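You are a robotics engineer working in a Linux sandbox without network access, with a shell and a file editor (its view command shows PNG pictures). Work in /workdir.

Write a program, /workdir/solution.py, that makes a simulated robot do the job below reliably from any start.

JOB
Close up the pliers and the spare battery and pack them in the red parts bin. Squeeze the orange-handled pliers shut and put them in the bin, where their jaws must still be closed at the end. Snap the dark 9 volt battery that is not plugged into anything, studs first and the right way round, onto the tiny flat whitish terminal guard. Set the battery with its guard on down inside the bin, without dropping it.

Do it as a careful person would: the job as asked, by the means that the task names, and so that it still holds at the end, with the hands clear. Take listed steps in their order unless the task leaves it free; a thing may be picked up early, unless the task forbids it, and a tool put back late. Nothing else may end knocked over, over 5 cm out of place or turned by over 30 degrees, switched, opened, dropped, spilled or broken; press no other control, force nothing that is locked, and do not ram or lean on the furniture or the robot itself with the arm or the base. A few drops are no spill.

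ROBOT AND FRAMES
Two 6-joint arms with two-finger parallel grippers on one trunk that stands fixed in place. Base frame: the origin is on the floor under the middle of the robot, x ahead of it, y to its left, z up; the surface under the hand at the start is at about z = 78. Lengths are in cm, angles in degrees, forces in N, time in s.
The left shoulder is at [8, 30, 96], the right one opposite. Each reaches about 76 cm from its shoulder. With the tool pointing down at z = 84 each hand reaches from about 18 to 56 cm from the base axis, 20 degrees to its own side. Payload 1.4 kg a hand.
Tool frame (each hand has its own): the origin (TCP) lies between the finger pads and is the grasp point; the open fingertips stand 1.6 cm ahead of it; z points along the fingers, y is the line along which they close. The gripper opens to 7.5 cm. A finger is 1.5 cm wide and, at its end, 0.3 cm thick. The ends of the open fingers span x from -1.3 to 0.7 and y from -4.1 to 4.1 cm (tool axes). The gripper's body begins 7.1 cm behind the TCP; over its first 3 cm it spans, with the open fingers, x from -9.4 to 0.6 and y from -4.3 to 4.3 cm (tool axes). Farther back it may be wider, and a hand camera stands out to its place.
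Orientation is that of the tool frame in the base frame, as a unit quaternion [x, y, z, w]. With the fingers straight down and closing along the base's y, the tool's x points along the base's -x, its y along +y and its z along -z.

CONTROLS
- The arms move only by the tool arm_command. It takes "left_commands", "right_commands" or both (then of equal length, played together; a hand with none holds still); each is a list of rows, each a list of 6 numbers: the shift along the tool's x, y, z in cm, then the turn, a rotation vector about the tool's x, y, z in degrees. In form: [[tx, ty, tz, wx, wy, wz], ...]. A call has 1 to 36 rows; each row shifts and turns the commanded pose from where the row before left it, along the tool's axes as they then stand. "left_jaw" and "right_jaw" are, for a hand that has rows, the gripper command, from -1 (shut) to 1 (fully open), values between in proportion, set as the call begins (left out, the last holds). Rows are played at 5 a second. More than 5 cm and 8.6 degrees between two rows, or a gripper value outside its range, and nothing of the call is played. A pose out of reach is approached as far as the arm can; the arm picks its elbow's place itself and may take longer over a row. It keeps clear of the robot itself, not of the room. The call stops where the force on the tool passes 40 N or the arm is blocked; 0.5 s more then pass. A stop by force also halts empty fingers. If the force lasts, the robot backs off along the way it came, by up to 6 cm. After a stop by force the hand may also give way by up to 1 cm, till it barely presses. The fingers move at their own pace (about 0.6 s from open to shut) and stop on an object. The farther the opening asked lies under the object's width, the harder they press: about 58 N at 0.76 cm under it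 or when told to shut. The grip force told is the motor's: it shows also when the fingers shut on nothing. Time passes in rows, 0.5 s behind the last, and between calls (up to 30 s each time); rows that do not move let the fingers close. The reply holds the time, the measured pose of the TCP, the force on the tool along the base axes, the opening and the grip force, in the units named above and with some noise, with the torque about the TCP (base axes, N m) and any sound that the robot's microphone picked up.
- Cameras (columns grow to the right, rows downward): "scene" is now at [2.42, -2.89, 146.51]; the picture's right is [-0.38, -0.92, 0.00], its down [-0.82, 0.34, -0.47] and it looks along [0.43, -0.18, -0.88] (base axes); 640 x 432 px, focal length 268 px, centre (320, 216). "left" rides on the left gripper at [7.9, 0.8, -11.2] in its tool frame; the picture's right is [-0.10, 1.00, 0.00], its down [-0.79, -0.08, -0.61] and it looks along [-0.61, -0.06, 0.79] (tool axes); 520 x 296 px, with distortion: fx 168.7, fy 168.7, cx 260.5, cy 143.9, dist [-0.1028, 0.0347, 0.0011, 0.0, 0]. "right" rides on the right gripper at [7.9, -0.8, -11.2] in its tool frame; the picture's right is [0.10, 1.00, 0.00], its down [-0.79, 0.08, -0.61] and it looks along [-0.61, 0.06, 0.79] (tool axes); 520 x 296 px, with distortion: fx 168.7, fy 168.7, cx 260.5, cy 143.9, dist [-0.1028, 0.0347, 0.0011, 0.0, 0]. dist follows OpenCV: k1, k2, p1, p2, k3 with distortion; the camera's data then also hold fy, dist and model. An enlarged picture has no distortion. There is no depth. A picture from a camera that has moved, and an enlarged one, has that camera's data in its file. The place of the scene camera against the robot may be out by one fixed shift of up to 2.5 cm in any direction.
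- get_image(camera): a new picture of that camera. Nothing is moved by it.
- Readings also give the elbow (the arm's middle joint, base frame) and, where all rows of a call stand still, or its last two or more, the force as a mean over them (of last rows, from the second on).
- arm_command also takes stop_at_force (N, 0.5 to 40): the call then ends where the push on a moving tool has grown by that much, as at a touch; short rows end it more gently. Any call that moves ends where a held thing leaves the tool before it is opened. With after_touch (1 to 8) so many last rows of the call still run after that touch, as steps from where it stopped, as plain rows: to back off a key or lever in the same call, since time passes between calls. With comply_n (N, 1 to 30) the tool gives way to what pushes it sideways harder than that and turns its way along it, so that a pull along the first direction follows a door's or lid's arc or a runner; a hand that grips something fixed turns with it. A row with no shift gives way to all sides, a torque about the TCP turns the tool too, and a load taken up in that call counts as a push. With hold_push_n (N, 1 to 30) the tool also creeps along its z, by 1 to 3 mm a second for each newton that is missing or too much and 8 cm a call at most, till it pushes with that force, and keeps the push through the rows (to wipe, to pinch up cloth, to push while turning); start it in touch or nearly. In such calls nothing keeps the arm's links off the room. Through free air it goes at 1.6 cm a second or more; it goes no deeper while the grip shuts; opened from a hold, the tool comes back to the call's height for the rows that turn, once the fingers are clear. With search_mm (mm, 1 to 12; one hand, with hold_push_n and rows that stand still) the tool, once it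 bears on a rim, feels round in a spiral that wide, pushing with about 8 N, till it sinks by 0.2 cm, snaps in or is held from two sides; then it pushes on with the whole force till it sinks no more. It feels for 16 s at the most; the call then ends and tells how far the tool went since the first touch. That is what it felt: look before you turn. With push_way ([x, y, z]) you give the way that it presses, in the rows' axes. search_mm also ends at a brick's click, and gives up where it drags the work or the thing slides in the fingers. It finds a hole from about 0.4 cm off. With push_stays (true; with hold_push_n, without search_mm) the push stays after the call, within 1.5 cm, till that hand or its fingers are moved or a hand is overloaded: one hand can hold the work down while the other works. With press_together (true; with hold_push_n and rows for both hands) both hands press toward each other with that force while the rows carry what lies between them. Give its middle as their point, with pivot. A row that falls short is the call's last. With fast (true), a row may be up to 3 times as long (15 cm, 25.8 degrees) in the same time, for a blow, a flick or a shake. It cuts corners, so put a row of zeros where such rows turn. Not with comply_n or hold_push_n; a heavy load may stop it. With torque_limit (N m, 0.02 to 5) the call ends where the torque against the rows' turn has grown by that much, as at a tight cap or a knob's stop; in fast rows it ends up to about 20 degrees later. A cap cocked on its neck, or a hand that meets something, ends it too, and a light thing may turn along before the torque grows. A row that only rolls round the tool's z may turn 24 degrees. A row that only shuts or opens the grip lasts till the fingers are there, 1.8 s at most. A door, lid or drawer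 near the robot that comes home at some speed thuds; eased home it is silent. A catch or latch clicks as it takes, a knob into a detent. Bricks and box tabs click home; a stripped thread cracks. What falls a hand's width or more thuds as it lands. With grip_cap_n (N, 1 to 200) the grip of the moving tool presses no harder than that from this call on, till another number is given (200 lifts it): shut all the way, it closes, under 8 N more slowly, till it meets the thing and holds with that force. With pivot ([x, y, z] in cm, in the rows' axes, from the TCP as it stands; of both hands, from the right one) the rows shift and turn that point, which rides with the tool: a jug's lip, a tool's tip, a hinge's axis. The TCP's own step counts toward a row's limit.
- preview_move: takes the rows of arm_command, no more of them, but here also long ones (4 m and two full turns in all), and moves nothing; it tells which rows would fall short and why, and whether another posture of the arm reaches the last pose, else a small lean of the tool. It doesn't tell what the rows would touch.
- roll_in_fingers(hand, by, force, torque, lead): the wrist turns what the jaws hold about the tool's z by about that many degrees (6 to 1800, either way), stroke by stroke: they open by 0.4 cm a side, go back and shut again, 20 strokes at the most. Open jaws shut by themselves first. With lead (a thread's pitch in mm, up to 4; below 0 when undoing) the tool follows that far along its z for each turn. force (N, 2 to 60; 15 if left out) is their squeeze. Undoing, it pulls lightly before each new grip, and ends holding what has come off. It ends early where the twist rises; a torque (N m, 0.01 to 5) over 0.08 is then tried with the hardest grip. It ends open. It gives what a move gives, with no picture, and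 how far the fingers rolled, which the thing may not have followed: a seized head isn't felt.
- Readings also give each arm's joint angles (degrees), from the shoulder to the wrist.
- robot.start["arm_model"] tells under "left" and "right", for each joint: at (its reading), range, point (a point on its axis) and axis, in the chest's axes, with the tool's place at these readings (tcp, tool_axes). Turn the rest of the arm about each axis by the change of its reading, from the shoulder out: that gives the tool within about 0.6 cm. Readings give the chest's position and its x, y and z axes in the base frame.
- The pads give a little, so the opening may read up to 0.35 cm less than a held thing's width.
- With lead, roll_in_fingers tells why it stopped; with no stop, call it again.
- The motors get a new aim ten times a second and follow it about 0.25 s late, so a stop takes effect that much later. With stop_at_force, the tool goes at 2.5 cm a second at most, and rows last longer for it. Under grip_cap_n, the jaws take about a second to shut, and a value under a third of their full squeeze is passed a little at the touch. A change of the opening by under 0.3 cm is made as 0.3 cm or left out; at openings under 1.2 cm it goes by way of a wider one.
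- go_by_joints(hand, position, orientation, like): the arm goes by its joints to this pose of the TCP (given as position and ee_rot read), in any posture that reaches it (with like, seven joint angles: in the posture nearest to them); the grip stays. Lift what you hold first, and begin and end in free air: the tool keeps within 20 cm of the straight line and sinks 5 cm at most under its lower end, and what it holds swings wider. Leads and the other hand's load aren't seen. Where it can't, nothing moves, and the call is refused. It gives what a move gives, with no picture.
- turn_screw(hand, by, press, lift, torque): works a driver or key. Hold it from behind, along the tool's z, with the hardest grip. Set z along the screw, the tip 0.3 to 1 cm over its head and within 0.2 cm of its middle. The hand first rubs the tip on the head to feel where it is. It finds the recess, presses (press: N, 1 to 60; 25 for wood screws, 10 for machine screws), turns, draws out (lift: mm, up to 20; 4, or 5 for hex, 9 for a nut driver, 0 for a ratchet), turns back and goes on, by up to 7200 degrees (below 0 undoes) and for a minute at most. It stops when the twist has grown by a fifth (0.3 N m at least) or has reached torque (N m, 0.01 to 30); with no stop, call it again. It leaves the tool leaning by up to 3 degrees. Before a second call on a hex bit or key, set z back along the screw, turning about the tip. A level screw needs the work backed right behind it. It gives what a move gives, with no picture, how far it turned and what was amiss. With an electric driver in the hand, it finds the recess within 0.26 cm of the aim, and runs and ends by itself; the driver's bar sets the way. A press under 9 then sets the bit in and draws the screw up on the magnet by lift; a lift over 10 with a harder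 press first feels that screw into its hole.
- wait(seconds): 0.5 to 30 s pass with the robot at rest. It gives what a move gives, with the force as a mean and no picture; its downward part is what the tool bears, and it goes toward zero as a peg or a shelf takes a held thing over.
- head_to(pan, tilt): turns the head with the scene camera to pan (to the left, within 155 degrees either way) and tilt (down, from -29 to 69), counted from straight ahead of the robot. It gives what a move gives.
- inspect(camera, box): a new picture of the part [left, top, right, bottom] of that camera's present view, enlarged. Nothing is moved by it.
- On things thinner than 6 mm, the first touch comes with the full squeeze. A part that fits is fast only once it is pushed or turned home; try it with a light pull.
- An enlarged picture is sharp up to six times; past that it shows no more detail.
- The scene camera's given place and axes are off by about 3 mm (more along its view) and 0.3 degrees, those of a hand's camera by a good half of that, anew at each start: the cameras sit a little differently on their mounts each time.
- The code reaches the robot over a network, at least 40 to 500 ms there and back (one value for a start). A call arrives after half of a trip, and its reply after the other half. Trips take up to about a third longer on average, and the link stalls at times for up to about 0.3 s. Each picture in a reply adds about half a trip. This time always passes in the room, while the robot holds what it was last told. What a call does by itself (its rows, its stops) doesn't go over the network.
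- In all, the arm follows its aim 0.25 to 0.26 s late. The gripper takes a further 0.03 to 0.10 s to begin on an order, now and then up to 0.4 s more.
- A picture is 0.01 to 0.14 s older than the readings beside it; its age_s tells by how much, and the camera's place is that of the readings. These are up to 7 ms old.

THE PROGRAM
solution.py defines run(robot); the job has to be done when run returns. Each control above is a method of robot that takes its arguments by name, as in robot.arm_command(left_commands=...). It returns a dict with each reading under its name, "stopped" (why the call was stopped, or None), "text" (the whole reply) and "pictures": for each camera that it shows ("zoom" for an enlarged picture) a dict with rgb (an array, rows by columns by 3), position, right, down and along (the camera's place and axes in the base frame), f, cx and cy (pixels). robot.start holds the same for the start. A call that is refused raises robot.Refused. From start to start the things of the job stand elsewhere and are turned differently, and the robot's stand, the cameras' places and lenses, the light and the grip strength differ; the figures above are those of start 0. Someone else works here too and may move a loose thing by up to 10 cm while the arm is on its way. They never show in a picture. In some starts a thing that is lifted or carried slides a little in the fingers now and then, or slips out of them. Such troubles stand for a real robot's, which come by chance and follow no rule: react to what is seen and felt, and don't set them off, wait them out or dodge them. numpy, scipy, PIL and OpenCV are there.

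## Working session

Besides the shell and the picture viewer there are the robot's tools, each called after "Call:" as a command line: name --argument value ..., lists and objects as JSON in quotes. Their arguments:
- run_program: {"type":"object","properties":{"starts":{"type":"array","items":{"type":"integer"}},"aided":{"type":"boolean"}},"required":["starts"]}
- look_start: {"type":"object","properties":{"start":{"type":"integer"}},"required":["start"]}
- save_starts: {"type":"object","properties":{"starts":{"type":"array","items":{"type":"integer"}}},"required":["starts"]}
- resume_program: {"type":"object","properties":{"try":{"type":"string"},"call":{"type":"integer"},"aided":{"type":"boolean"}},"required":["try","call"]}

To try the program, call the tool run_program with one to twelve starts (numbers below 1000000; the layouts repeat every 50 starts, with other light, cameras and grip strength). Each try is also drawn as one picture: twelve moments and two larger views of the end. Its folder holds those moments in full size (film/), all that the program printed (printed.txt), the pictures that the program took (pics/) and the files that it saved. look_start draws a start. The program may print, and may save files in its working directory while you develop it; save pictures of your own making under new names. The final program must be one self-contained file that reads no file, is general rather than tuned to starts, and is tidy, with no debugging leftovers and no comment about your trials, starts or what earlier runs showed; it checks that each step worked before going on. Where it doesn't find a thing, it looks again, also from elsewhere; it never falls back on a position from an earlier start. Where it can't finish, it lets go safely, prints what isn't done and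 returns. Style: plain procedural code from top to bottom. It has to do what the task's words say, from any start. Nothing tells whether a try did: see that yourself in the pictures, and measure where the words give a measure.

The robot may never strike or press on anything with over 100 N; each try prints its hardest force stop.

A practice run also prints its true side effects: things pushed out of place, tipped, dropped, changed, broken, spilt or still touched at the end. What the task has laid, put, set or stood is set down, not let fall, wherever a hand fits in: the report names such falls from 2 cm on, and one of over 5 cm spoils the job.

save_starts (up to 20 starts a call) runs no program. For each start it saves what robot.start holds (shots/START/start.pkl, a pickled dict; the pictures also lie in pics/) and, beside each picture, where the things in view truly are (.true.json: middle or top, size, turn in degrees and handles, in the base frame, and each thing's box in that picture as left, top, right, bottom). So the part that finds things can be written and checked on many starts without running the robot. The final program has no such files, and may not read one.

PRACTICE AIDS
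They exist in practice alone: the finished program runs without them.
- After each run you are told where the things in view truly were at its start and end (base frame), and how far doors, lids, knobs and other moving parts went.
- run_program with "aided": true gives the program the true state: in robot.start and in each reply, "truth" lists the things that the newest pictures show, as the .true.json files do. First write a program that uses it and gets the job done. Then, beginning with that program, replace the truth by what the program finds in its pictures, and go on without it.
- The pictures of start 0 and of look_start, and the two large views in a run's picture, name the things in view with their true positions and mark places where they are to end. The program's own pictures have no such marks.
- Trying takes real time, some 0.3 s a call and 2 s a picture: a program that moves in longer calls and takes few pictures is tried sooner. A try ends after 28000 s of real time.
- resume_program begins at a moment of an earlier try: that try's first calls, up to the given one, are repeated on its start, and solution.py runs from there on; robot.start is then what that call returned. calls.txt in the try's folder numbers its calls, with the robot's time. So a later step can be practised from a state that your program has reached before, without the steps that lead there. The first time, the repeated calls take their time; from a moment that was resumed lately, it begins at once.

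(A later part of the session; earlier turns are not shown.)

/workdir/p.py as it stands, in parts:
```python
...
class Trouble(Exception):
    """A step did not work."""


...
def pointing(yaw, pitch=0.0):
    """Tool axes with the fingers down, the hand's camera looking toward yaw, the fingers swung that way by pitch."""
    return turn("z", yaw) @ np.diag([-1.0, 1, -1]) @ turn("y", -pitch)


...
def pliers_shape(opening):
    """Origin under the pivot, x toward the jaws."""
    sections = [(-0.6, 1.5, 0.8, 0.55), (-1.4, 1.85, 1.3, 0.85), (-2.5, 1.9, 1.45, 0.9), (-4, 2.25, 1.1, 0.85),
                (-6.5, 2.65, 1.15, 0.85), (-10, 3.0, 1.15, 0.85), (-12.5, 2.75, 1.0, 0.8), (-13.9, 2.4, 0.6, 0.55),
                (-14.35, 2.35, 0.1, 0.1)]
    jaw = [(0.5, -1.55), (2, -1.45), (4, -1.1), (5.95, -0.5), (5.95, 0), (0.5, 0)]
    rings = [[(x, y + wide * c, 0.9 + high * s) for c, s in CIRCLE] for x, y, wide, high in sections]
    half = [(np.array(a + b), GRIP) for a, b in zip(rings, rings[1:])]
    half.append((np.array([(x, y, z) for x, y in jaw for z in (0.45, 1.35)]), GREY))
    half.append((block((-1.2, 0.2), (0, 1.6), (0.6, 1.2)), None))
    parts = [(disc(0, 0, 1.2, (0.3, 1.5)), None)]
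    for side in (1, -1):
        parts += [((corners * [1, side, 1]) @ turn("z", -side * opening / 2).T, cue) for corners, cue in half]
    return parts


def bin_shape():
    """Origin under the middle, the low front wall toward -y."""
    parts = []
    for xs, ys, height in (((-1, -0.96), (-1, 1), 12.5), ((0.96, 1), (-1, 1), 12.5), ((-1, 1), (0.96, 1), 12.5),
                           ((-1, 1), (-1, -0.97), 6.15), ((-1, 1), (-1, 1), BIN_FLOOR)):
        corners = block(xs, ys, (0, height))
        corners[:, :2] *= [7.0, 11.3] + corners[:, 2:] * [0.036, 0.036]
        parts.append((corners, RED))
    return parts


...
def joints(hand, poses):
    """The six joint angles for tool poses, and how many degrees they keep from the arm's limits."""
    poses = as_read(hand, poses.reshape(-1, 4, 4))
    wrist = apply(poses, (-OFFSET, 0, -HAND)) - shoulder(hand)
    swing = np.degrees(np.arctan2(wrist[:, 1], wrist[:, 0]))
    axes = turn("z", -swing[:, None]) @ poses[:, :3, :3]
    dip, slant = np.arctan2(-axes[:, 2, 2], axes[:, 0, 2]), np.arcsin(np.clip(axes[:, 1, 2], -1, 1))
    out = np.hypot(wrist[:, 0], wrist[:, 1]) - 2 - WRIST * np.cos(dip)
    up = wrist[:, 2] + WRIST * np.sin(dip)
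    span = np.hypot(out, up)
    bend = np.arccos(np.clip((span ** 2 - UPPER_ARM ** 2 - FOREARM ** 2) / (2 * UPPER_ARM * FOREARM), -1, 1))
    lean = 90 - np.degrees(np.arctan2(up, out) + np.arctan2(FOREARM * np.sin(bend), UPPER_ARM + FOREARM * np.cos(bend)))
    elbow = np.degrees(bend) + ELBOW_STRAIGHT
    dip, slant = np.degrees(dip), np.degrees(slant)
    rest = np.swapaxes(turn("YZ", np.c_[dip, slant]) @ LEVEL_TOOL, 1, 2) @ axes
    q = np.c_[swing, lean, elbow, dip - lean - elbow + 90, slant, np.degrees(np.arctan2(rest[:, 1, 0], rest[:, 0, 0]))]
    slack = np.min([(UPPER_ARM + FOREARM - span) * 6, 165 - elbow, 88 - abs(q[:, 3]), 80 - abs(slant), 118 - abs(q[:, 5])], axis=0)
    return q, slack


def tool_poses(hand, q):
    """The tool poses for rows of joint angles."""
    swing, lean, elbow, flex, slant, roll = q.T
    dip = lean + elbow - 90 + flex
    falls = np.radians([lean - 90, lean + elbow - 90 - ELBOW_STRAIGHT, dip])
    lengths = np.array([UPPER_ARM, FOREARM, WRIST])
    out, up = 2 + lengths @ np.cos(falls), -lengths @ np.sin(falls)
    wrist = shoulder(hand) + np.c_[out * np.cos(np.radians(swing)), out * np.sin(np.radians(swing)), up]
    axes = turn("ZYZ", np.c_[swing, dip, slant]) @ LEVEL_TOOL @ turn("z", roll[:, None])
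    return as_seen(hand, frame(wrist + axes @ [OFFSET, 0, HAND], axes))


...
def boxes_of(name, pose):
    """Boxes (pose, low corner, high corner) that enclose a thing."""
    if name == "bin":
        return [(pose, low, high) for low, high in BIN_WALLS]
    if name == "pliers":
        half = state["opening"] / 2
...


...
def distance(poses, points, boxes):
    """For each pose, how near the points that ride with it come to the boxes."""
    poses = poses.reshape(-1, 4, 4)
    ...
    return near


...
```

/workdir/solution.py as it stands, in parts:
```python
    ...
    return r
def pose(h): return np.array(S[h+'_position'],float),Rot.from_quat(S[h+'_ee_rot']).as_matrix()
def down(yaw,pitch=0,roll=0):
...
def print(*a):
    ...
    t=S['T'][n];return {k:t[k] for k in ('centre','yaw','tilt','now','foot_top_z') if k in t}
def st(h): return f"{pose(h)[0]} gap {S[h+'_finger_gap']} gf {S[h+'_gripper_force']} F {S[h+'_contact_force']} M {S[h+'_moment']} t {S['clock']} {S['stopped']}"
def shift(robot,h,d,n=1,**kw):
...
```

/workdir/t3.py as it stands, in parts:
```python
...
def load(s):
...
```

View /workdir/v/a.png

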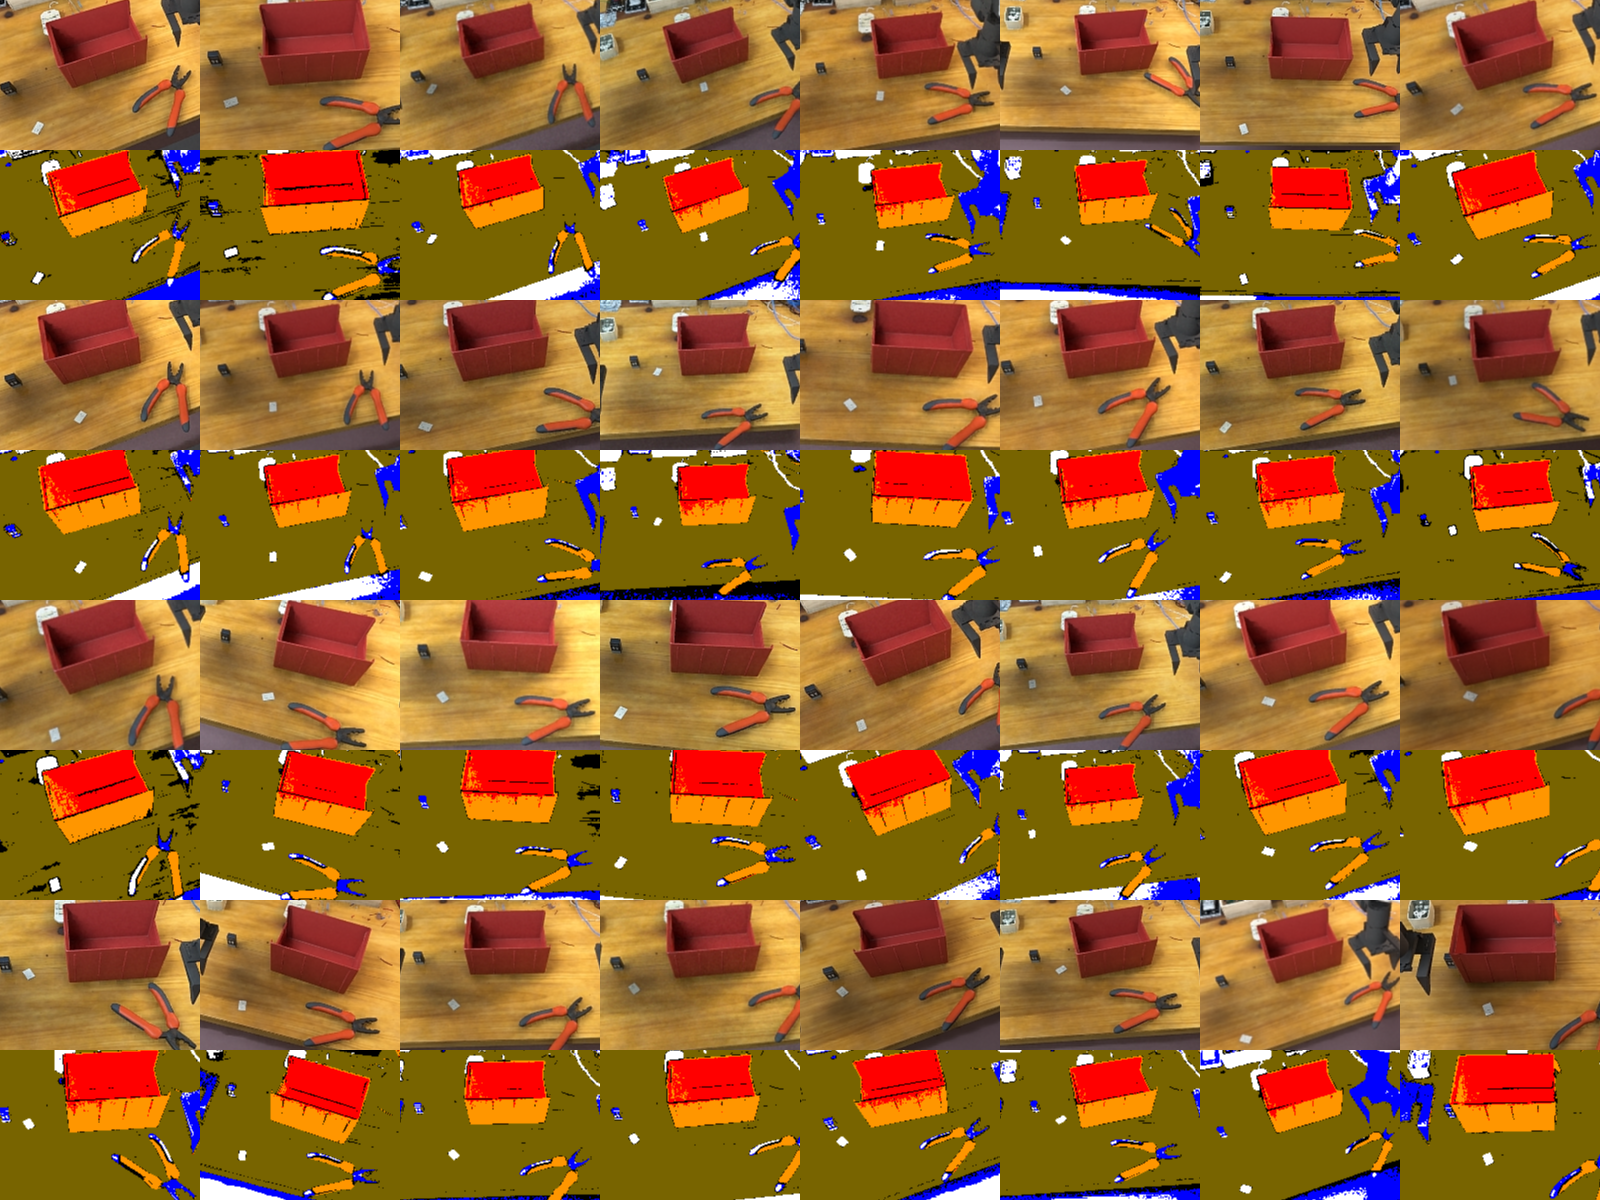

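```bash
cd /workdir && mkdir -p old && cp -r src old/src0 && cp p.py old/p0.py && rm src/*.py && cat > src/a_shapes.py <<'E'
"""Squeezes the pliers shut and packs them in the red bin, then snaps the spare battery onto its guard and packs it too.

Poses are 4 x 4 matrices in cm. The things are found by fitting their outlines to the pictures. The hands do not lie
quite where their readings say, so before each close move a hand's own camera is used to set its readings right.
"""
import functools
import itertools

import cv2
import numpy as np
from numpy.linalg import inv, norm
from scipy.spatial import ConvexHull
from scipy.spatial.transform import Rotation

TABLE = 78.0
FULL_GAP = 7.5
SIDE = {"left": 1, "right": -1}

link = {}       # the robot and its newest readings
cameras = {}    # for each camera: its whole view; for a hand's camera, as seen from the tool
error = {}      # for each hand: the shift and turn from its reading to where it is seen to be
things = {}     # for each thing: its pose
state = {}      # what else is known of the things
held = {}       # the thing that is carried: its name, the hand, its pose in the tool frame and the fingers' gap
dice = np.random.default_rng(0)


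class Trouble(Exception):
    """A step did not work."""


# ---------------------------------------------------------------- poses

def turn(axes, degrees):
    return Rotation.from_euler(axes, degrees, degrees=True).as_matrix()


def rotation(vector):
    return Rotation.from_rotvec(vector, degrees=True).as_matrix()


def rotation_vector(axes):
    return Rotation.from_matrix(axes).as_rotvec(degrees=True)


def frame(place=(0, 0, 0), axes=np.eye(3)):
    place, axes = np.asarray(place, float), np.asarray(axes)
    pose = np.zeros(np.broadcast_shapes(place.shape[:-1], axes.shape[:-2]) + (4, 4))
    pose[..., :3, :3], pose[..., :3, 3], pose[..., 3, 3] = axes, place, 1
    return pose


def apply(pose, points):
    points = np.asarray(points, float)
    if points.ndim == 1:
        return pose[..., :3, :3] @ points + pose[..., :3, 3]
    return points @ np.swapaxes(pose[..., :3, :3], -1, -2) + pose[..., None, :3, 3]


def moved(pose, shift):
    return frame(pose[..., :3, 3] + shift, pose[..., :3, :3])


def raised(pose, height):
    return moved(pose, np.multiply.outer(height, (0, 0, 1)))


def turned(pose, axes, about):
    return frame(about - axes @ about, axes) @ pose


def difference(pose, other):
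    """The shift and the rotation vector that lead from one pose to the other."""
    return other[..., :3, 3] - pose[..., :3, 3], rotation_vector(other[..., :3, :3] @ inv(pose[..., :3, :3]))


def between(pose, other, share):
    shift, angle = difference(pose, other)
    return frame(pose[:3, 3] + np.multiply.outer(share, shift), rotation(np.multiply.outer(share, angle)) @ pose[:3, :3])


def pointing(yaw, pitch=0.0):
    """Tool axes with the fingers down, the hand's camera looking toward yaw, the fingers swung that way by pitch."""
    return turn("z", yaw) @ np.diag([-1.0, 1, -1]) @ turn("y", -pitch)


# ---------------------------------------------------------------- shapes

GREY, RED, DARK, GRIP, GRIP_ON_RED = range(5)       # the colour cue that sets a piece off from its surroundings
CUES = np.array([(-0.5, -0.5, 1), (1, -1.6, 0.3), (-0.33, -0.33, -0.33), (0, -1, 0), (0, 1, 0)], "f4") / 255
CIRCLE = [(np.cos(a), np.sin(a)) for a in np.arange(16) * np.pi / 8]
BIN_FLOOR = 0.4
GUARD_TOP = 0.4
STUD_PITCH = 0.635
PLIERS_OPEN = 30


def block(xs, ys, zs):
    return np.array(list(itertools.product(xs, ys, zs)), float)


def rounded_block(xs, ys, zs, radius):
    corners = block(xs, ys, zs)
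    signs = np.sign(corners - corners.mean(0))
    ways = block((0, 1), (0, 1), (0, 1))[1:]
    ways /= norm(ways, axis=1)[:, None]
    return (corners[:, None] + signs[:, None] * (ways - 1) * radius).reshape(-1, 3)


def disc(x, y, radius, zs):
    return np.array([(x + radius * c, y + radius * s, z) for c, s in CIRCLE for z in zs])


def piece(corners, cue=None, spacing=0.5):
    """A convex piece. Each point along its edges comes with the edge's way and the normals of the two faces there."""
    hull = ConvexHull(corners)
    normals, edges = hull.equations[:, :3], []
    for k, face in enumerate(hull.simplices):
        for i, other in enumerate(hull.neighbors[k]):
            if k < other and normals[k] @ normals[other] < 0.9999:
                a, b = corners[np.delete(face, i)]
                count = round(norm(b - a) / spacing)
                edges += [(a + (b - a) * (j + 0.5) / count, (b - a) / norm(b - a), normals[k], normals[other]) for j in range(count)]
    return {"corners": corners[hull.vertices], "planes": np.unique(hull.equations.round(5), axis=0),
            "edges": np.reshape(edges, (-1, 4, 3)), "cue": cue}


def shape(pieces, spacing=1.0):
    """A body made of convex pieces, with points spread over it about that far apart."""
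    points = np.vstack([part["corners"] for part in pieces] + [part["edges"][:, 0] for part in pieces])
    points = points[np.unique(np.round(points / spacing * 2), axis=0, return_index=True)[1]]
    drawn = [part for part in pieces if part["cue"] is not None] or pieces
    return {"pieces": pieces, "points": points, "middle": (points.min(0) + points.max(0)) / 2, "size": norm(np.ptp(points, axis=0)),
            "edges": np.vstack([part["edges"] for part in drawn]),
            "cues": np.concatenate([[part["cue"]] * len(part["edges"]) for part in drawn])}


@functools.cache
def pliers_shape(opening):
    """Origin under the pivot, x toward the jaws."""
    sections = [(-0.6, 1.5, 0.8, 0.55), (-1.4, 1.85, 1.3, 0.85), (-2.5, 1.9, 1.45, 0.9), (-4, 2.25, 1.1, 0.85),
                (-6.5, 2.65, 1.15, 0.85), (-10, 3.0, 1.15, 0.85), (-12.5, 2.75, 1.0, 0.8), (-13.9, 2.4, 0.6, 0.55),
                (-14.35, 2.35, 0.1, 0.1)]
    jaw = [(0.5, -1.55), (2, -1.45), (4, -1.1), (5.95, -0.5), (5.95, 0), (0.5, 0)]
    rings = [[(x, y + wide * c, 0.9 + high * s) for c, s in CIRCLE[::2]] for x, y, wide, high in sections]
    half = [(np.array(a + b), GRIP) for a, b in zip(rings, rings[1:])]
    half += [(np.array([(x, y, z) for x, y in jaw for z in (0.45, 1.35)]), GREY), (block((-1.2, 0.2), (0, 1.6), (0.6, 1.2)), None)]
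    pieces = [piece(corners * [1, side, 1] @ turn("z", side * opening / 2), cue, 0.4) for corners, cue in half for side in (1, -1)]
    return shape(pieces + [piece(disc(0, 0, 1.2, (0.3, 1.5)))], 2.0)


@functools.cache
def bin_shape():
    """Origin under the middle, the low front wall toward -y."""
    pieces = []
    for xs, ys, height in (((-1, -0.96), (-1, 1), 12.5), ((0.96, 1), (-1, 1), 12.5), ((-1, 1), (0.96, 1), 12.5),
                           ((-1, 1), (-1, -0.97), 6.15), ((-1, 1), (-1, 1), BIN_FLOOR)):
        corners = block(xs, ys, (0, height))
        corners[:, :2] *= [7.0, 11.3] + corners[:, 2:] * 0.036
        pieces.append(piece(corners, RED, 0.4))
    return shape(pieces)


def guard_plate(top):
    return piece(rounded_block((-1.5, 1.5), (-1, 1), (top - GUARD_TOP, top), 0.04), GREY, 0.08)


@functools.cache
def guard_shape():
    """Origin under the middle, the ring toward +x and the small stud toward -x."""
    return shape([guard_plate(GUARD_TOP), piece(block((-1, 1), (-0.35, 0.35), (0.3, 0.6)))])


@functools.cache
def battery_shape(guarded):
    """Origin between the ends of the studs, the small one toward +x; the case has a grey band at that end."""
    pieces = [piece(rounded_block((-1.3, 1.3), (-0.85, 0.85), (0.25, 4.65), 0.1), GREY, 0.1),
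              piece(block((-1.26, 1.26), (-0.83, 0.83), (1.2, 4.6)), DARK, 0.1), piece(block((-1, 0.9), (-0.35, 0.35), (0, 0.3)))]
    return shape(pieces + [guard_plate(0)] * guarded)


def shape_of(name):
    if name == "pliers":
        return pliers_shape(state["opening"])
    if name == "battery":
        return battery_shape(state["guarded"])
    return bin_shape() if name == "bin" else guard_shape()


def hand_shape(hand, gap):
    return gripper_shape(SIDE[hand], round(gap * 5) / 5)


@functools.cache
def gripper_shape(side, gap):
    """In the tool frame: the fingers, the gripper's body, the wrist, the camera and its stalk."""
    tip = block((-0.8, 0.6), (0, 0.3), (1.6,))
    middle = np.array([(0.7, 0, -1.5), (-3.4, 0, -1.5), (-3.4, 0.6, -1.5), (0.7, 0.9, -1.5)])
    root = block((-9.5, 0.8), (0, 2.3), (-5.3, -7.1))
    parts = [(np.vstack(pair) + [0, gap / 2, 0]) * [1, way, 1] for pair in ((tip, middle), (middle, root)) for way in (1, -1)]
    parts += [block((-9.6, 0.8), (-4.3, 4.3), (-8.5, -5.8)), block((-9.4, -7), (-1.5, 1.5), (-11.3, -8.5)),
              disc(-4.4, 0, 3, (-8.5, -21))[np.arange(32) % 4 < 2],
              block((-1.1, 1.1), (-1.1, 1.1), (-1.1, 1.1)) @ turn("y", 38) + [8.7, 0.85 * side, -12.0],
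              np.vstack([block((x,), (y - 0.4, y + 0.4), (-12.3, -11.4)) for x, y in ((-1.5, 0), (7.5, 0.8 * side))])]
    return shape([piece(corners, spacing=1.0) for corners in parts])


def middle_of(name, pose):
    return apply(pose, shape_of(name)["middle"])


def lowest(poses, points):
    return (poses[..., 2, :3] @ points.T).min(-1) + poses[..., 2, 3]


def resting(name, poses, floor=TABLE):
    return raised(poses, floor - lowest(poses, shape_of(name)["points"]))


def in_bin(name, pose):
    return name != "bin" and "bin" in things and (abs(apply(inv(things["bin"]), middle_of(name, pose))[:2]) < (7, 11.3)).all()


def levelled(name, pose):
    """The nearest pose in which the thing rests on one of its sides."""
    axis = pose[:3, abs(pose[2, :3]).argmax()]
    level = turned(pose, rotation(np.degrees(np.cross(axis * np.sign(axis[2]), (0, 0, 1)))), middle_of(name, pose))
    return resting(name, level, TABLE + BIN_FLOOR * in_bin(name, pose))
E
cat > src/b_plan.py <<'E'


# ---------------------------------------------------------------- the arms

UPPER_ARM, FOREARM, ELBOW_STRAIGHT, WRIST, HAND, OFFSET = 26.4, 25.23, 13.76, 7.4, 16.63, 4.4
LEVEL_TOOL = np.array([[0, 0, 1.0], [0, 1, 0], [-1, 0, 0]])


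def shoulder(hand):
    return np.array([6.0, 30 * SIDE[hand], 96])


def as_seen(hand, pose):
    shift, axes = error[hand]
    return frame(pose[..., :3, 3] + shift, axes @ pose[..., :3, :3])


def as_read(hand, pose):
    shift, axes = error[hand]
    return frame(pose[..., :3, 3] - shift, axes.T @ pose[..., :3, :3])


def reading(hand):
    return frame(link[hand + "_position"], Rotation.from_quat(link[hand + "_ee_rot"]).as_matrix())


def tool(hand):
    return as_seen(hand, reading(hand))


def gap_of(hand):
    return link[hand + "_finger_gap"]


def joints(hand, poses):
    """The six joint angles for tool poses, and how many degrees they keep from the arm's limits."""
    poses = as_read(hand, poses.reshape(-1, 4, 4))
    wrist = apply(poses, (-OFFSET, 0, -HAND)) - shoulder(hand)
    swing = np.degrees(np.arctan2(wrist[:, 1], wrist[:, 0]))
    axes = turn("z", -swing[:, None]) @ poses[:, :3, :3]
    dip, slant = np.arctan2(-axes[:, 2, 2], axes[:, 0, 2]), np.arcsin(np.clip(axes[:, 1, 2], -1, 1))
    out = np.hypot(wrist[:, 0], wrist[:, 1]) - 2 - WRIST * np.cos(dip)
    up = wrist[:, 2] + WRIST * np.sin(dip)
    span = np.hypot(out, up)
    bend = np.arccos(np.clip((span ** 2 - UPPER_ARM ** 2 - FOREARM ** 2) / (2 * UPPER_ARM * FOREARM), -1, 1))
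    lean = 90 - np.degrees(np.arctan2(up, out) + np.arctan2(FOREARM * np.sin(bend), UPPER_ARM + FOREARM * np.cos(bend)))
    elbow = np.degrees(bend) + ELBOW_STRAIGHT
    dip, slant = np.degrees(dip), np.degrees(slant)
    rest = np.swapaxes(turn("YZ", np.c_[dip, slant]) @ LEVEL_TOOL, 1, 2) @ axes
    q = np.c_[swing, lean, elbow, dip - lean - elbow + 90, slant, np.degrees(np.arctan2(rest[:, 1, 0], rest[:, 0, 0]))]
    slack = [(UPPER_ARM + FOREARM - span) * 6, lean + 40, 165 - elbow, 88 - abs(q[:, 3]), 80 - abs(slant), 118 - abs(q[:, 5])]
    return q, np.min(slack, axis=0)


def tool_poses(hand, q):
    """The tool poses for rows of joint angles."""
    swing, lean, elbow, flex, slant, roll = q.reshape(-1, 6).T
    dip = lean + elbow - 90 + flex
    falls = np.radians([lean - 90, lean + elbow - 90 - ELBOW_STRAIGHT, dip])
    lengths = np.array([UPPER_ARM, FOREARM, WRIST])
    out, up = 2 + lengths @ np.cos(falls), -lengths @ np.sin(falls)
    wrist = shoulder(hand) + np.c_[out * np.cos(np.radians(swing)), out * np.sin(np.radians(swing)), up]
    axes = turn("ZYZ", np.c_[swing, dip, slant]) @ LEVEL_TOOL @ turn("z", roll[:, None])
    return as_seen(hand, frame(wrist + axes @ [OFFSET, 0, HAND], axes))


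def parked(hand):
    """Out of the head's view and the other arm's way, with the hand's camera toward the middle of the table."""
    return as_seen(hand, frame((27, 38 * SIDE[hand], 99), pointing(-35 * SIDE[hand], 10)))


def other_hand(hand):
    return "left" if hand == "right" else "right"


# ---------------------------------------------------------------- room to move

AMPLE = 3.0         # cm of room that are as good as any more
HOVER = 3.0         # cm above its goal from which a hand goes straight down
BIN_WALLS = [((-7.5, -11.75, 0), (-6.9, 11.75, 12.5)), ((6.9, -11.75, 0), (7.5, 11.75, 12.5)),
             ((-7.5, 11.0, 0), (7.5, 11.75, 12.5)), ((-7.5, 10.4, 10.5), (7.5, 11.75, 12.5)),
             ((-7.5, -11.75, 0), (7.5, -11.05, 6.2))]


def boxes_of(name, pose):
    """Boxes (pose, low corner, high corner) that enclose a thing."""
    if name == "bin":
        return [(pose, low, high) for low, high in BIN_WALLS]
    if name == "pliers":
        left, right = (pose @ frame(axes=turn("z", way * state["opening"] / 2)) for way in (-1, 1))
        return [(left, (-14.4, 0, 0), (-0.5, 4.1, 1.8)), (right, (-14.4, -4.1, 0), (-0.5, 0, 1.8)),
                (left, (-0.5, -1.6, 0), (6, 0, 1.4)), (right, (-0.5, 0, 0), (6, 1.6, 1.4))]
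    return [(pose, shape_of(name)["points"].min(0), shape_of(name)["points"].max(0))]


def obstacles(hand, *left_out):
    boxes = [box for name, pose in things.items() if name not in left_out for box in boxes_of(name, pose)]
    return boxes + [(parked(other_hand(hand)), (-13, -8, -35), (12, 8, 3))]


def distance(poses, points, boxes):
    """For each pose, how near the points that ride with it come to the boxes."""
    poses = poses.reshape(-1, 4, 4)
    near = np.full(len(poses), 2 * AMPLE)
    points = np.vstack([points.T, np.ones(len(points))]).astype("f4")
    bounds = block(*zip(points[:3].min(1), points[:3].max(1)))
    for pose, low, high in boxes:
        local = inv(moved(pose, pose[:3, :3] @ np.add(low, high) / 2)) @ poses
        half = (np.subtract(high, low) / 2).astype("f4")
        around = apply(local, bounds)
        close = np.flatnonzero((np.maximum(around.min(1), -around.max(1)) - half).max(1) < near)
        for some in np.array_split(close, len(close) // 100 + 1):
            out = abs(local[some, :3].astype("f4") @ points) - half[:, None]
            gaps = np.sqrt((np.maximum(out, 0) ** 2).sum(1)) + np.minimum(out.max(1), 0)
            near[some] = np.minimum(near[some], gaps.min(1))
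    return near


def slack_as_room(slack):
    return (slack - 2) / 4


def room_to_work(hand, poses, gap, boxes):
    """The room that the hand has at these poses and above them; only its fingertips may come near the table."""
    points = hand_shape(hand, gap)["points"]
    room = np.minimum(lowest(poses, points[points[:, 2] < -3]) - TABLE, AMPLE)
    for height in (0, HOVER):
        room = np.minimum(room, slack_as_room(joints(hand, raised(poses, height))[1]))
    for height in (0, HOVER):
        room[room > 0] = np.minimum(room[room > 0], distance(raised(poses[room > 0], height), points, boxes))
    return room


def room_to_pass(hand, poses):
    """The room that the hand and its load have at these poses."""
    points = hand_shape(hand, gap_of(hand))["points"]
    if held:
        points = np.vstack([points, apply(held["pose"], shape_of(held["name"])["points"])])
    return np.minimum(distance(poses, points, obstacles(hand, held.get("name"))), lowest(poses, points) - TABLE + 0.5)


def route(hand, goal):
    """A way for the hand: even moves of the joints through two turning points, which are shifted till there is room."""
    ends = np.array([tool(hand), goal])
    first, last = joints(hand, ends)[0]
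    stations = np.r_[np.linspace(0, 1, 8, endpoint=False), np.linspace(1, 2, 14, endpoint=False), np.linspace(2, 3, 9)]
    tries = np.zeros((32, 2, 6))
    tries[:, :, 2] = list(itertools.product((0, 4, 8, 12), repeat=2)) * 2
    outward = ends[:, :3, 3] - shoulder(hand)
    tries[16:, :, 3:] = np.cross(outward / norm(outward, axis=1)[:, None], (0, 0, 1.5)) * tries[16:, :, 2:3]
    for spread in np.geomspace(3, 0.4, 14):
        offsets = tries.reshape(-1, 6)
        around = np.tile(ends, (len(tries), 1, 1))
        q, slack = joints(hand, frame(around[:, :3, 3] + offsets[:, :3], rotation(offsets[:, 3:]) @ around[:, :3, :3]))
        corners = np.concatenate([np.tile(first, (len(tries), 1, 1)), q.reshape(-1, 2, 6), np.tile(last, (len(tries), 1, 1))], 1)
        poses = tool_poses(hand, blend(stations) @ corners)
        room = np.c_[room_to_pass(hand, poses).reshape(len(tries), -1), slack_as_room(slack).reshape(-1, 2)]
        tight = np.exp(-2 * np.maximum(room, 0)) - 4 * np.minimum(room, 0)
        cost = tight[:, 1:].max(1) + 3 * tight.mean(1) + 0.001 * norm(tries * [1, 1, 1, 0.4, 0.4, 0.4], axis=2).sum(1)
        best = cost.argmin()
        way, least = corners[best], room[best, 2:].min()
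        if least > AMPLE - 0.5:
            break
        changes = dice.normal(size=tries.shape) * (dice.random(tries.shape) < 0.3) * [1, 1, 1, 3, 3, 2] * spread
        tries = tries[best] + changes * (np.arange(len(tries)) > 0)[:, None, None]
    return tool_poses(hand, blend(np.linspace(0, 3, 601)) @ way), least


def blend(stations):
    return np.maximum(1 - abs(stations[:, None] - np.arange(4)), 0)


# ---------------------------------------------------------------- where to grip and where to put

def grips_of(name):
    """Ways to grip a thing: the tool's pose in the thing's frame, the width between the fingers and a dislike in cm of room."""
    point, depth, sides, pitches, liked = {
        "jaws": ((4.2, 0, 0.9), 0.7, ((0, 4.2, 0), (180, 4.2, 0)), range(-20, 50, 10), 10),
        "pliers": ((-4, 0, 0.9), 0.7, ((0, 6.5, 0), (180, 6.5, 0)), range(-20, 40, 10), 0),
        "guard": ((0, 0, 0.2), 1.4, ((0, 2.0, 0), (180, 2.0, 0), (90, 3.0, 0.1), (-90, 3.0, 0.1)), range(-10, 50, 10), 10),
        "battery": ((0, 0, 3.5), 0.3, ((90, 2.6, 0), (-90, 2.6, 0), (0, 1.7, 0.1), (180, 1.7, 0.1)), range(10, 50, 10), 20)}[name]
    return [(frame(point - pointing(yaw, pitch) @ (-0.1, 0, depth), pointing(yaw, pitch)), width, dislike + abs(pitch - liked) / 200)
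            for yaw, width, dislike in sides for pitch in pitches]


def gap_for(width):
    return min(width + 1.6, FULL_GAP)


def on_floor(poses, floor=TABLE):
    """The tool poses, raised where the fingertips would lie under the floor."""
    return raised(poses, np.maximum(floor - lowest(poses, block((-0.8, 0.6), (0,), (1.6,))), 0))


def rooms(name, poses, grips, left_out=()):
    """The room for each hand and grip (rows) with the thing at each of the poses (columns)."""
    boxes = {hand: obstacles(hand, name, *left_out) for hand in SIDE}
    return np.array([room_to_work(hand, on_floor(poses @ grip), gap_for(width), boxes[hand]) for hand, grip, width, _ in grips])


def with_hands(grips):
    return [(hand, *grip) for hand in SIDE for grip in grips]


def goals_in_bin(name):
    """Poses for the thing on the bin's floor, with the room that it has there and a dislike."""
    if name == "pliers":
        ways = block(np.arange(-2.5, 2.6, 0.5), (90, -90), range(-30, 31, 5))
        poses = frame(ways[:, :1] * (1, 0, 0), turn("ZX", ways[:, 1:])) @ frame(-shape_of(name)["middle"])
        dislike = abs(ways[:, 2]) / 60
    else:
        places = block(np.arange(-5, 5.1, 1), np.arange(-9, 9.1, 1), (0,))
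        places = places[distance(things["bin"] @ frame(places + (0, 0, 1)), np.zeros((1, 3)), obstacles("left", name)) > 1.7]
        poses = (frame(places)[:, None] @ frame(axes=turn("z", np.arange(0, 360, 15.0)[:, None]))).reshape(-1, 4, 4)
        dislike = np.zeros(len(poses))
    poses = resting(name, things["bin"] @ poses, TABLE + BIN_FLOOR)
    room = distance(poses, shape_of(name)["points"], obstacles("left", name)) + 0.4
    return poses[room > 0.6], room[room > 0.6], dislike[room > 0.6]


def goals_on_table(name):
    """Poses for the thing on free table, with the room that it has there and a dislike."""
    places = GRID[::12, ::12][state["free"][::12, ::12] > 3.5]
    places = places[norm(places[:, :2] - (38, 0), axis=1).argsort()[:60]]
    turns = frame(axes=turn("z", np.arange(0, 360, 30.0)[:, None])) @ frame(-shape_of(name)["middle"])
    poses = resting(name, (frame(places)[:, None] @ turns).reshape(-1, 4, 4))
    room = distance(poses, shape_of(name)["points"], obstacles("left", name))
    dislike = norm(middle_of(name, poses) - middle_of(name, things[name]), axis=1) / 200
    return poses[room > AMPLE], room[room > AMPLE], dislike[room > AMPLE]


def choose(name, goals, left_out=(), detour=True):
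    """The hand, grip, width and pose for the next move of a thing toward one of the goals, and whether that ends there.

    Where no grip has room both here and at a goal, the move ends on the table, where the thing can be gripped anew.
    """
    poses, room, dislike = goals
    grips = with_hands(grips_of(name))
    grudge = np.array([grip[3] for grip in grips])[:, None]
    now = [(held["hand"], inv(held["pose"]), held["gap"], 0)] if held else grips
    here = np.full((1, 1), AMPLE) if held else rooms(name, things[name][None], grips)
    there = np.minimum(rooms(name, poses, now, left_out), room)
    worth = enough(np.minimum(here, there)) + 0.1 * (here + there) - dislike - (0 if held else grudge)
    grip, goal = np.unravel_index(worth.argmax(), worth.shape)
    least = min(here[grip, 0], there[grip, goal])
    if detour and least < 1:
        stops, _, farther = goals_on_table(name)
        at_stop = rooms(name, stops, grips)
        at_goal = (np.minimum(rooms(name, poses, grips, left_out), room) if held else there).max(1)[:, None]
        first = np.minimum(here, rooms(name, stops, now) if held else at_stop)
        second = np.minimum(at_stop, at_goal)
        worth = enough(first) + (enough(second) + 0.1 * at_stop - grudge).max(0) + 0.1 * first - farther - (0 if held else grudge)
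        other, stop = np.unravel_index(worth.argmax(), worth.shape)
        if min(first[other, stop], second[:, stop].max()) > max(least + 0.3, 0):
            return *now[other][:3], stops[stop], False
    if least < 0:
        raise Trouble(f"no hand has room to move the {name}")
    return *now[grip][:3], poses[goal], True


def enough(room):
    """What so much room is worth: the first centimetre counts most."""
    return 1.5 - 1.5 * np.exp(-np.maximum(room, 0)) + 9 * np.minimum(room, 0)
E
cat > src/c_sight.py <<'E'


# ---------------------------------------------------------------- pictures

GRID = block(np.arange(12, 84, 0.25), np.arange(-60, 60, 0.25), (TABLE,)).reshape(288, 480, 3)
ON_TABLE = np.eye(3)


def as_view(picture, correction):
    pose = frame(picture["position"], Rotation.from_matrix(np.c_[picture["right"], picture["down"], picture["along"]]).as_matrix())
    return {"rgb": picture["rgb"], "pose": correction @ pose, "f": picture["f"], "centre": np.array([picture["cx"], picture["cy"]])}


def project(view, points):
    local = (points - view["pose"][:3, 3]) @ view["pose"][:3, :3]
    return view["centre"] + view["f"] * local[..., :2] / np.maximum(local[..., 2:], 0.1)


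def whole_view(camera):
    return cameras[camera] if camera == "scene" else dict(cameras[camera], pose=tool(camera) @ cameras[camera]["pose"])


def picture(camera, points, margin=0.0):
    """An enlarged picture of the part of the view in which the points lie, with so many cm around them."""
    whole = whole_view(camera)
    size = np.array(whole["rgb"].shape[1::-1])
    pixels = np.clip(project(whole, points), 0, size)
    extent = np.ptp(pixels, axis=0) + 2 * margin * whole["f"] / norm(points - whole["pose"][:3, 3], axis=1).min()
    half = size / 2 * np.clip((extent / size).max(), 1 / 6, 1)
    middle = np.clip((pixels.min(0) + pixels.max(0)) / 2, half, size - half)
    box = [int(round(value)) for value in np.r_[middle - half, middle + half]]
    correction = frame((0, 0, state["head error"])) if camera == "scene" else tool(camera) @ inv(reading(camera))
    return dict(as_view(link["robot"].inspect(camera=camera, box=box)["pictures"]["zoom"], correction), camera=camera)


def picture_of(camera, name, margin):
    return picture(camera, apply(things[name], shape_of(name)["points"]), margin)


def pierced(eye, points, pose, planes, margin=0.0, beyond=False):
    """Whether the lines of sight to the points pass through a convex piece, before the points or also beyond them."""
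    normals = planes[:, :3] @ pose[:3, :3].T
    outside = normals @ (eye - pose[:3, 3]) + planes[:, 3] - margin
    rates = (points - eye) @ normals.T + 1e-9
    crossings = -outside / rates
    enter, leave = np.where(rates < 0, crossings, 0).max(1), np.where(rates > 0, crossings, 9).min(1)
    return np.maximum(enter, 0) < (leave if beyond else np.minimum(leave, 1 - 0.6 / norm(points - eye, axis=1)))


def outline(view, name, pose, body=None):
    """The points of a thing's outline that the view shows, the ways out of the outline there and their colour cues."""
    body = body or shape_of(name)
    eye = view["pose"][:3, 3]
    points, ways, first, second = (body["edges"] @ pose[:3, :3].T).transpose(1, 0, 2)
    points = points + pose[:3, 3]
    rays = points - eye
    out = np.cross(rays, ways)
    pixels = project(view, points)
    keep = ((rays * first).sum(1) * (rays * second).sum(1) < 0) & (norm(out, axis=1) > 0.3 * norm(rays, axis=1))
    keep &= (pixels > 4).all(1) & (pixels < np.array(view["rgb"].shape[1::-1]) - 5).all(1)
    out = out[keep] * (np.sign((out * (first + second)).sum(1)) / (norm(out, axis=1) + 1e-9))[keep, None]
    points, cues = points[keep], body["cues"][keep].astype(int)
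    hidden = np.any([pierced(eye, points + 0.05 * out, pose, part["planes"], beyond=True) for part in body["pieces"]], 0) & (cues != DARK)
    for other in set(things) - {name}:
        for part in shape_of(other)["pieces"]:
            hidden |= pierced(eye, points, things[other], part["planes"], 0.2, beyond=other != "bin")
            if other == "bin" and name == "pliers":
                cues[(cues == GRIP) & pierced(eye, points, things[other], part["planes"], beyond=True)] = GRIP_ON_RED
    if view["camera"] != "scene":
        for part in hand_shape(view["camera"], gap_of(view["camera"]))["pieces"][:5]:
            hidden |= pierced(eye, points, tool(view["camera"]), part["planes"], 0.2, beyond=True)
    return points[~hidden], out[~hidden], cues[~hidden]


def across(view, out):
    """The outline's normals in the picture."""
    normals = out @ view["pose"][:3, :2]
    return normals / norm(normals, axis=1)[:, None]


def contrast(view, blur, pixels, normals, cues):
    """How much each point's cue falls from inside to outside, at each of its places in the picture."""
    result = np.zeros(pixels.shape[:2], "f4")
    for cue in np.unique(cues):
        if (cue, blur) not in view:
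            smooth = cv2.GaussianBlur(view["rgb"] @ CUES[cue], (0, 0), blur)
            view[cue, blur] = np.dstack([cv2.Sobel(smooth, -1, way, 1 - way, ksize=1) for way in (1, 0)]) * (-1.25 * blur)
        slopes = cv2.remap(view[cue, blur], pixels[cues == cue].astype("f4"), None, cv2.INTER_LINEAR)
        result[cues == cue] = (slopes * normals[cues == cue, None]).sum(2)
    return result


def pixels_per_cm(view, name, pose):
    return view["f"] / norm(middle_of(name, pose) - view["pose"][:3, 3])


def search(view, name, poses, reach, axes=ON_TABLE):
    """Slides the thing from each of the poses along the first two axes. Gives how well its outline fits at best, and where."""
    scale = pixels_per_cm(view, name, poses[0])
    step = max(2 / scale, reach / 14)
    shifts = block(*[np.arange(-(reach // step), reach // step + 1) * step] * 2, (0,)) @ axes.T
    best = -1, poses[0]
    for pose in poses:
        points, out, cues = outline(view, name, pose)
        if len(points) > 20:
            points, out, cues = (values[::len(points) // 70 + 1] for values in (points, out, cues))
            falls = contrast(view, min(round(step * scale), 8), project(view, points[:, None] + shifts), across(view, out), cues)
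            scores = np.clip(falls, -0.03, 0.12).mean(0)
            if scores.max() > best[0]:
                best = scores.max(), moved(pose, shifts[scores.argmax()])
    return best


def fit(view, name, pose, spread, prior=None, axes=ON_TABLE):
    """Pulls the outline onto the picture's edges. Gives the share of it that then lies on an edge, and the pose.

    spread tells how far the pose may be from the prior along the axes and about them, in cm and degrees.
    """
    prior, stiffness = pose if prior is None else prior, np.array(spread, float) ** -2
    extent = min(shape_of(name)["size"] * pixels_per_cm(view, name, pose), 500)
    leeway = max(1.5, extent / 125)
    for span in np.geomspace(max(extent / 16, 6), 2 * leeway, 8):
        points, out, cues = outline(view, name, pose)
        if len(points) < 25:
            return 0.0, pose
        normals, trials = across(view, out), np.linspace(-span, span, 41)
        falls = contrast(view, 1.2 if span < 10 else 2, project(view, points)[:, None] + normals[:, None] * trials[:, None], normals, cues)
        best = (falls * (1 - 0.4 * (trials / span) ** 2)).argmax(1)
        peaks = falls[np.arange(len(points)), best]
        lobes = np.maximum(falls - 0.6 * peaks[:, None], 0) * (abs(trials - trials[best, None]) < 3)
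        offsets = lobes @ trials / (lobes.sum(1) + 1e-9)
        middle = middle_of(name, pose)
        gains = view["f"] / ((points - view["pose"][:3, 3]) @ view["pose"][:3, 2]) / norm(out @ view["pose"][:3, :2], axis=1)
        effects = gains[:, None] * np.c_[out @ axes, np.radians(np.cross(points - middle, out) @ axes)]
        away = np.r_[(middle - middle_of(name, prior)) @ axes, difference(prior, pose)[1] @ axes]
        change, noise = np.zeros(6), span / 4
        for _ in range(6):
            weights = np.clip(peaks / 0.1, 0, 1) ** 2 / (1 + ((offsets - effects @ change) / noise) ** 2) ** 2 / noise ** 2 / 4
            change = np.linalg.solve(effects.T * weights @ effects + np.diag(stiffness), effects.T * weights @ offsets - stiffness * away)
        pose = moved(turned(pose, rotation(axes @ change[3:]), middle), axes @ change[:3])
    return np.mean((abs(offsets - effects @ change) < leeway) & (peaks > 0.03)), pose


def spun(name, pose, angles, axis=(0, 0, 1)):
    return [turned(pose, rotation(np.multiply(axis, angle)), middle_of(name, pose)) for angle in angles]


# ---------------------------------------------------------------- finding the things

def from_above(view, height):
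    """Maps over the table's grid, at that height, of where the view shows each colour."""
    rgb = cv2.remap(view["rgb"], project(view, GRID + (0, 0, height)).astype("f4"), None, cv2.INTER_LINEAR) + 6.0
    red, green, blue = rgb.transpose(2, 0, 1)
    wood = np.median(rgb[(red > 1.15 * green) & (red < 1.9 * green) & (green > 1.35 * blue)], axis=0)
    shown = rgb.sum(2) > 18
    red, green, blue = np.log(rgb / wood).transpose(2, 0, 1)
    warm, cool = red - green, blue - green
    return {"wood": (abs(warm) < 0.25) & (cool < 0.4) & (red > -0.8), "bin": warm > 0.3,
            "pliers": (warm > 0.3) & (cool < 0.4) & (red > 0), "battery": (red < -0.75) & (warm < 0.25) & shown,
            "guard": (blue > 0.55) & (cool > 0.4) & (warm < 0)}


def blurred(mask, cm):
    return cv2.GaussianBlur(mask.astype("f4"), (0, 0), cm * 4)


def likely_places(view, name):
    """Places where the view shows a patch of the thing's colour and size, the likeliest first."""
    height, size = {"bin": (6, 6), "pliers": (1, 4), "battery": (2.3, 1), "guard": (0.3, 0.8)}[name]
    colours = from_above(view, height)
    score = blurred(colours[name], size)
    if name in ("battery", "guard"):
        score -= 1.5 * blurred(~colours["wood"] & ~colours["bin"], 3)
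    peaks = (score == cv2.dilate(score, np.ones((8 * int(size + 1) + 1,) * 2))) & (score > 0.03)
    return GRID[peaks][np.argsort(GRID[peaks][:, 0] / 200 - score[peaks])][:3]


def find(view, name):
    """Looks closely at the likely places for a thing, and keeps its pose if its outline fits at one of them."""
    things.pop(name, None)
    for place in likely_places(view, name):
        reach = {"bin": 5, "pliers": 5, "battery": 2, "guard": 1}[name]
        close = picture(view["camera"], place + block((0,), (0,), (0, 9 if name == "bin" else 2)), shape_of(name)["size"] / 2 + reach)
        trials = []
        for state["opening"] in (PLIERS_OPEN, PLIERS_OPEN // 2, 0) if name == "pliers" else (state["opening"],):
            for side in ((0, 0), (90, 0), (0, 90)) if name == "battery" else ((0, 0),):
                pose = levelled(name, frame(place, turn("xy", side)) @ frame(-shape_of(name)["middle"]))
                angles = range(0, 180 if name in ("battery", "guard") and side == (0, 0) else 360, 10 if reach < 5 else 6)
                pose = search(close, name, spun(name, pose, angles), reach)[1]
                trials.append((*fit(close, name, pose, (3, 3, 1.5 if name == "bin" else 0.3, 0.5, 0.5, 8)), state["opening"]))
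        share, pose, opening = max(trials, key=lambda trial: trial[0])
        if name == "pliers":
            for state["opening"] in range(max(opening - 6, 0), min(opening + 6, PLIERS_OPEN) + 1, 3):
                trials.append((*fit(close, name, pose, (1, 1, 0.3, 0.5, 0.5, 4)), state["opening"]))
            share, pose, state["opening"] = max(trials, key=lambda trial: trial[0])
        if share > 0.6:
            if name == "bin" and view["camera"] == "scene":
                state["head error"] += TABLE - pose[2, 3]
            things[name] = levelled(name, pose)
            return


def map_free_table(view):
    """Keeps, for each place on the grid, how far it is from the table's edge and from all that is not part of the job."""
    wood = cv2.morphologyEx(from_above(view, 0)["wood"].astype("u1"), cv2.MORPH_OPEN, np.ones((9, 9)))
    top = cv2.fillConvexPoly(np.zeros_like(wood), cv2.convexHull(cv2.findNonZero(wood)), 1)
    free = cv2.morphologyEx(wood, cv2.MORPH_CLOSE, np.ones((3, 3))).ravel() > 0
    for name in set(things) - {"bin"}:
        for part in shape_of(name)["pieces"]:
            free[~free] = pierced(view["pose"][:3, 3], GRID.reshape(-1, 3)[~free], things[name], part["planes"], 1.5, beyond=True)
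    state["free"] = cv2.distanceTransform(free.reshape(top.shape) * top, cv2.DIST_L2, 5) / 4
E
cat > build.sh <<'E'
#!/bin/bash
# ./build.sh        -> p.py (the program) and solution.py (program + dev hooks [+ experiment file])
# ./build.sh final  -> solution.py = the program alone
cd /workdir; cat src/*.py > p.py
if [ "$1" = final ]; then cp p.py solution.py; else cat p.py dev.py $1 > solution.py; fi
E
chmod +x build.sh; touch dev.py; ./build.sh
cat > off.py <<'E'
"""offline helpers"""
import json,time,pickle,sys
import p
from p import *
np.set_printoptions(precision=1,suppress=True,linewidth=190)
NAMES={'bin':'red parts bin','battery':'spare 9 volt battery','guard':'battery terminal guard'}
def truth_of(T):
    fl=lambda c,y:frame([c[0],c[1],78],turn('z',y))
    W={n:fl(T[k]['centre'],T[k]['yaw']) for n,k in NAMES.items() if k in T}
    if 'pliers handle' in T:W['pliers']=fl(T['pliers handle']['pivot'],T['orange combination pliers']['yaw']+15)
    return W
def truth(s):
    T={}
    for c in ('scene','left','right'):
        for t in json.load(open(f'shots/{s}/pics/000_{c}.true.json'))['things']: T[t['name']]=t
    return truth_of(T)
def reset():
    things.clear();held.clear();state.update({'opening':30,'guarded':False,'head error':0.})
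    for h in SIDE: error[h]=(np.zeros(3),np.eye(3))
def yaw(X): return np.degrees(np.arctan2(X[1,0],X[0,0]))
def draw(view,name,pose,im=None,col=(0,255,0)):
    im=view['rgb'].copy() if im is None else im
    for u in project(view,outline(view,name,pose)[0]): cv2.circle(im,(int(round(u[0])),int(round(u[1]))),1,col,-1)
    return im
def sheet(ims,cols,w=320,out='v/a.png'):
    ims=[cv2.resize(i,(w,int(w*0.62)),interpolation=cv2.INTER_AREA) for i in ims];ims+=[ims[0]*0]*(-len(ims)%cols)
    cv2.imwrite(out,np.vstack([np.hstack(ims[i:i+cols]) for i in range(0,len(ims),cols)])[...,::-1])
class Crop:
    def __init__(s,pics):s.pics=pics
    def inspect(s,camera,box):
        c=s.pics[camera];H,W=c['rgb'].shape[:2];k=min(W/(box[2]-box[0]),2.5)
        M=np.array([[k,0,-k*box[0]],[0,k,-k*box[1]]],float)
        return {'pictures':{'zoom':dict(c,rgb=cv2.warpAffine(c['rgb'],M,(int(k*(box[2]-box[0])),int(k*(box[3]-box[1]))),flags=cv2.INTER_CUBIC),f=c['f']*k,cx=k*(c['cx']-box[0]),cy=k*(c['cy']-box[1]))}}
E
cat > t5.py <<'E'
from off import *
for s in range(int(sys.argv[1]),int(sys.argv[2])):
    st=pickle.load(open(f'shots/{s}/start.pkl','rb'));reset();W=truth(s);link.update(st);link['robot']=Crop(st['pictures'])
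    cameras['scene']=dict(as_view(st['pictures']['scene'],np.eye(4)),camera='scene');out=[]
    for n in ('bin','pliers','battery','guard'):
        t0=time.time();v=picture('scene',GRID.reshape(-1,3));find(v,n)
        out.append(f"{n[:3]} "+(f"{things[n][:3,3]-W[n][:3,3]} {(yaw(things[n])-yaw(W[n])+180)%360-180:.0f}" if n in things else 'NONE')+f" {time.time()-t0:.0f}s")
    print(s,f"z{state['head error']:.1f} o{state['opening']}",*out,flush=True)
E
(python3 t5.py 0 8 > o1.txt 2>&1 &  python3 t5.py 26 34 > o2.txt 2>&1; wait); cat o1.txt o2.txt
```

```text
0 z-0.5 o24 bin [-0.4  0.4  0. ] -0 0s pli NONE 1s bat [-0.2  0.7  0. ] -177 1s gua [-0.5  0.6  0. ] 0 0s
1 z-1.0 o27 bin [-1.8 -0.6  0. ] -0 0s pli NONE 1s bat [-1.6 -0.5  0. ] -177 1s gua [-1.9 -0.4  0. ] 2 0s
2 z-0.2 o30 bin [ 2.  -0.5  0. ] -0 0s pli [ 1.3 -0.4  0. ] -1 1s bat [-14.7 -43.9   0. ] -167 0s gua NONE 0s
3 z-0.2 o27 bin [ 0.3 -1.9  0. ] -0 0s pli NONE 1s bat [-22.7 -44.    0. ] 110 0s gua [ 0.1 -1.8  0. ] 179 0s
4 z-0.8 o27 bin [ 0.2 -1.2  0. ] -0 0s pli NONE 1s bat [ 0.2 -1.   0. ] -175 1s gua [-0.1 -1.   0. ] 179 0s
5 z-0.8 o27 bin [ 1.8 -0.9  0. ] -0 0s pli NONE 1s bat [ 1.9 -0.8  0. ] -174 0s gua [ 1.6 -0.9  0. ] 1 0s
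6 z-0.4 o30 bin [-0.8  1.1  0. ] 1 0s pli NONE 1s bat [-0.9  1.1  0. ] -178 0s gua [-1.  1.  0.] 180 0s
7 z0.1 o27 bin [-1.4 -0.8  0. ] -0 0s pli NONE 1s bat [-18.7 -45.3   0.8] -101 0s gua [-1.6 -0.6  0. ] -179 0s
26 z-0.0 o30 bin [1.5 0.8 0. ] -0 0s pli NONE 1s bat [-18.3 -33.4   0.9] -56 1s gua [1.3 1.  0. ] -0 0s
27 z-0.4 o30 bin [ 0.5 -1.3  0. ] -0 0s pli NONE 1s bat [-15.9 -52.7   1.3] -43 0s gua [ 0.4 -1.2  0. ] 1 0s
28 z-0.3 o24 bin [ 1.5 -1.1  0. ] -0 0s pli NONE 1s bat [-18.5 -38.1   1.3] -164 0s gua [ 1.4 -0.8  0. ] -179 0s
29 z-0.9 o30 bin [ 1.4 -0.8  0. ] -0 0s pli NONE 1s bat [ 1.6 -0.7  0. ] -175 1s gua [ 1.4 -0.8  0. ] 177 0s
30 z-0.8 o30 bin [-0.3  0.1  0. ] -0 0s pli NONE 1s bat [-21.3 -50.6   1.3] -55 0s gua [-0.8  0.2  0. ] 1 0s
31 z-0.5 o30 bin [-1.3  0.4  0. ] -0 0s pli NONE 1s bat NONE 1s gua [-1.4  0.5  0. ] 178 0s
32 z0.2 o30 bin [-0.9 -0.5  0. ] 0 0s pli NONE 1s bat [-1.  -0.4  0. ] -173 1s gua [-1.  -0.3  0. ] -179 0s
33 z-0.5 o30 bin [ 1. -1.  0.] -0 0s pli NONE 1s bat [-21.8 -47.    0.9] -146 0s gua [ 0.8 -1.   0. ] 179 0s
```

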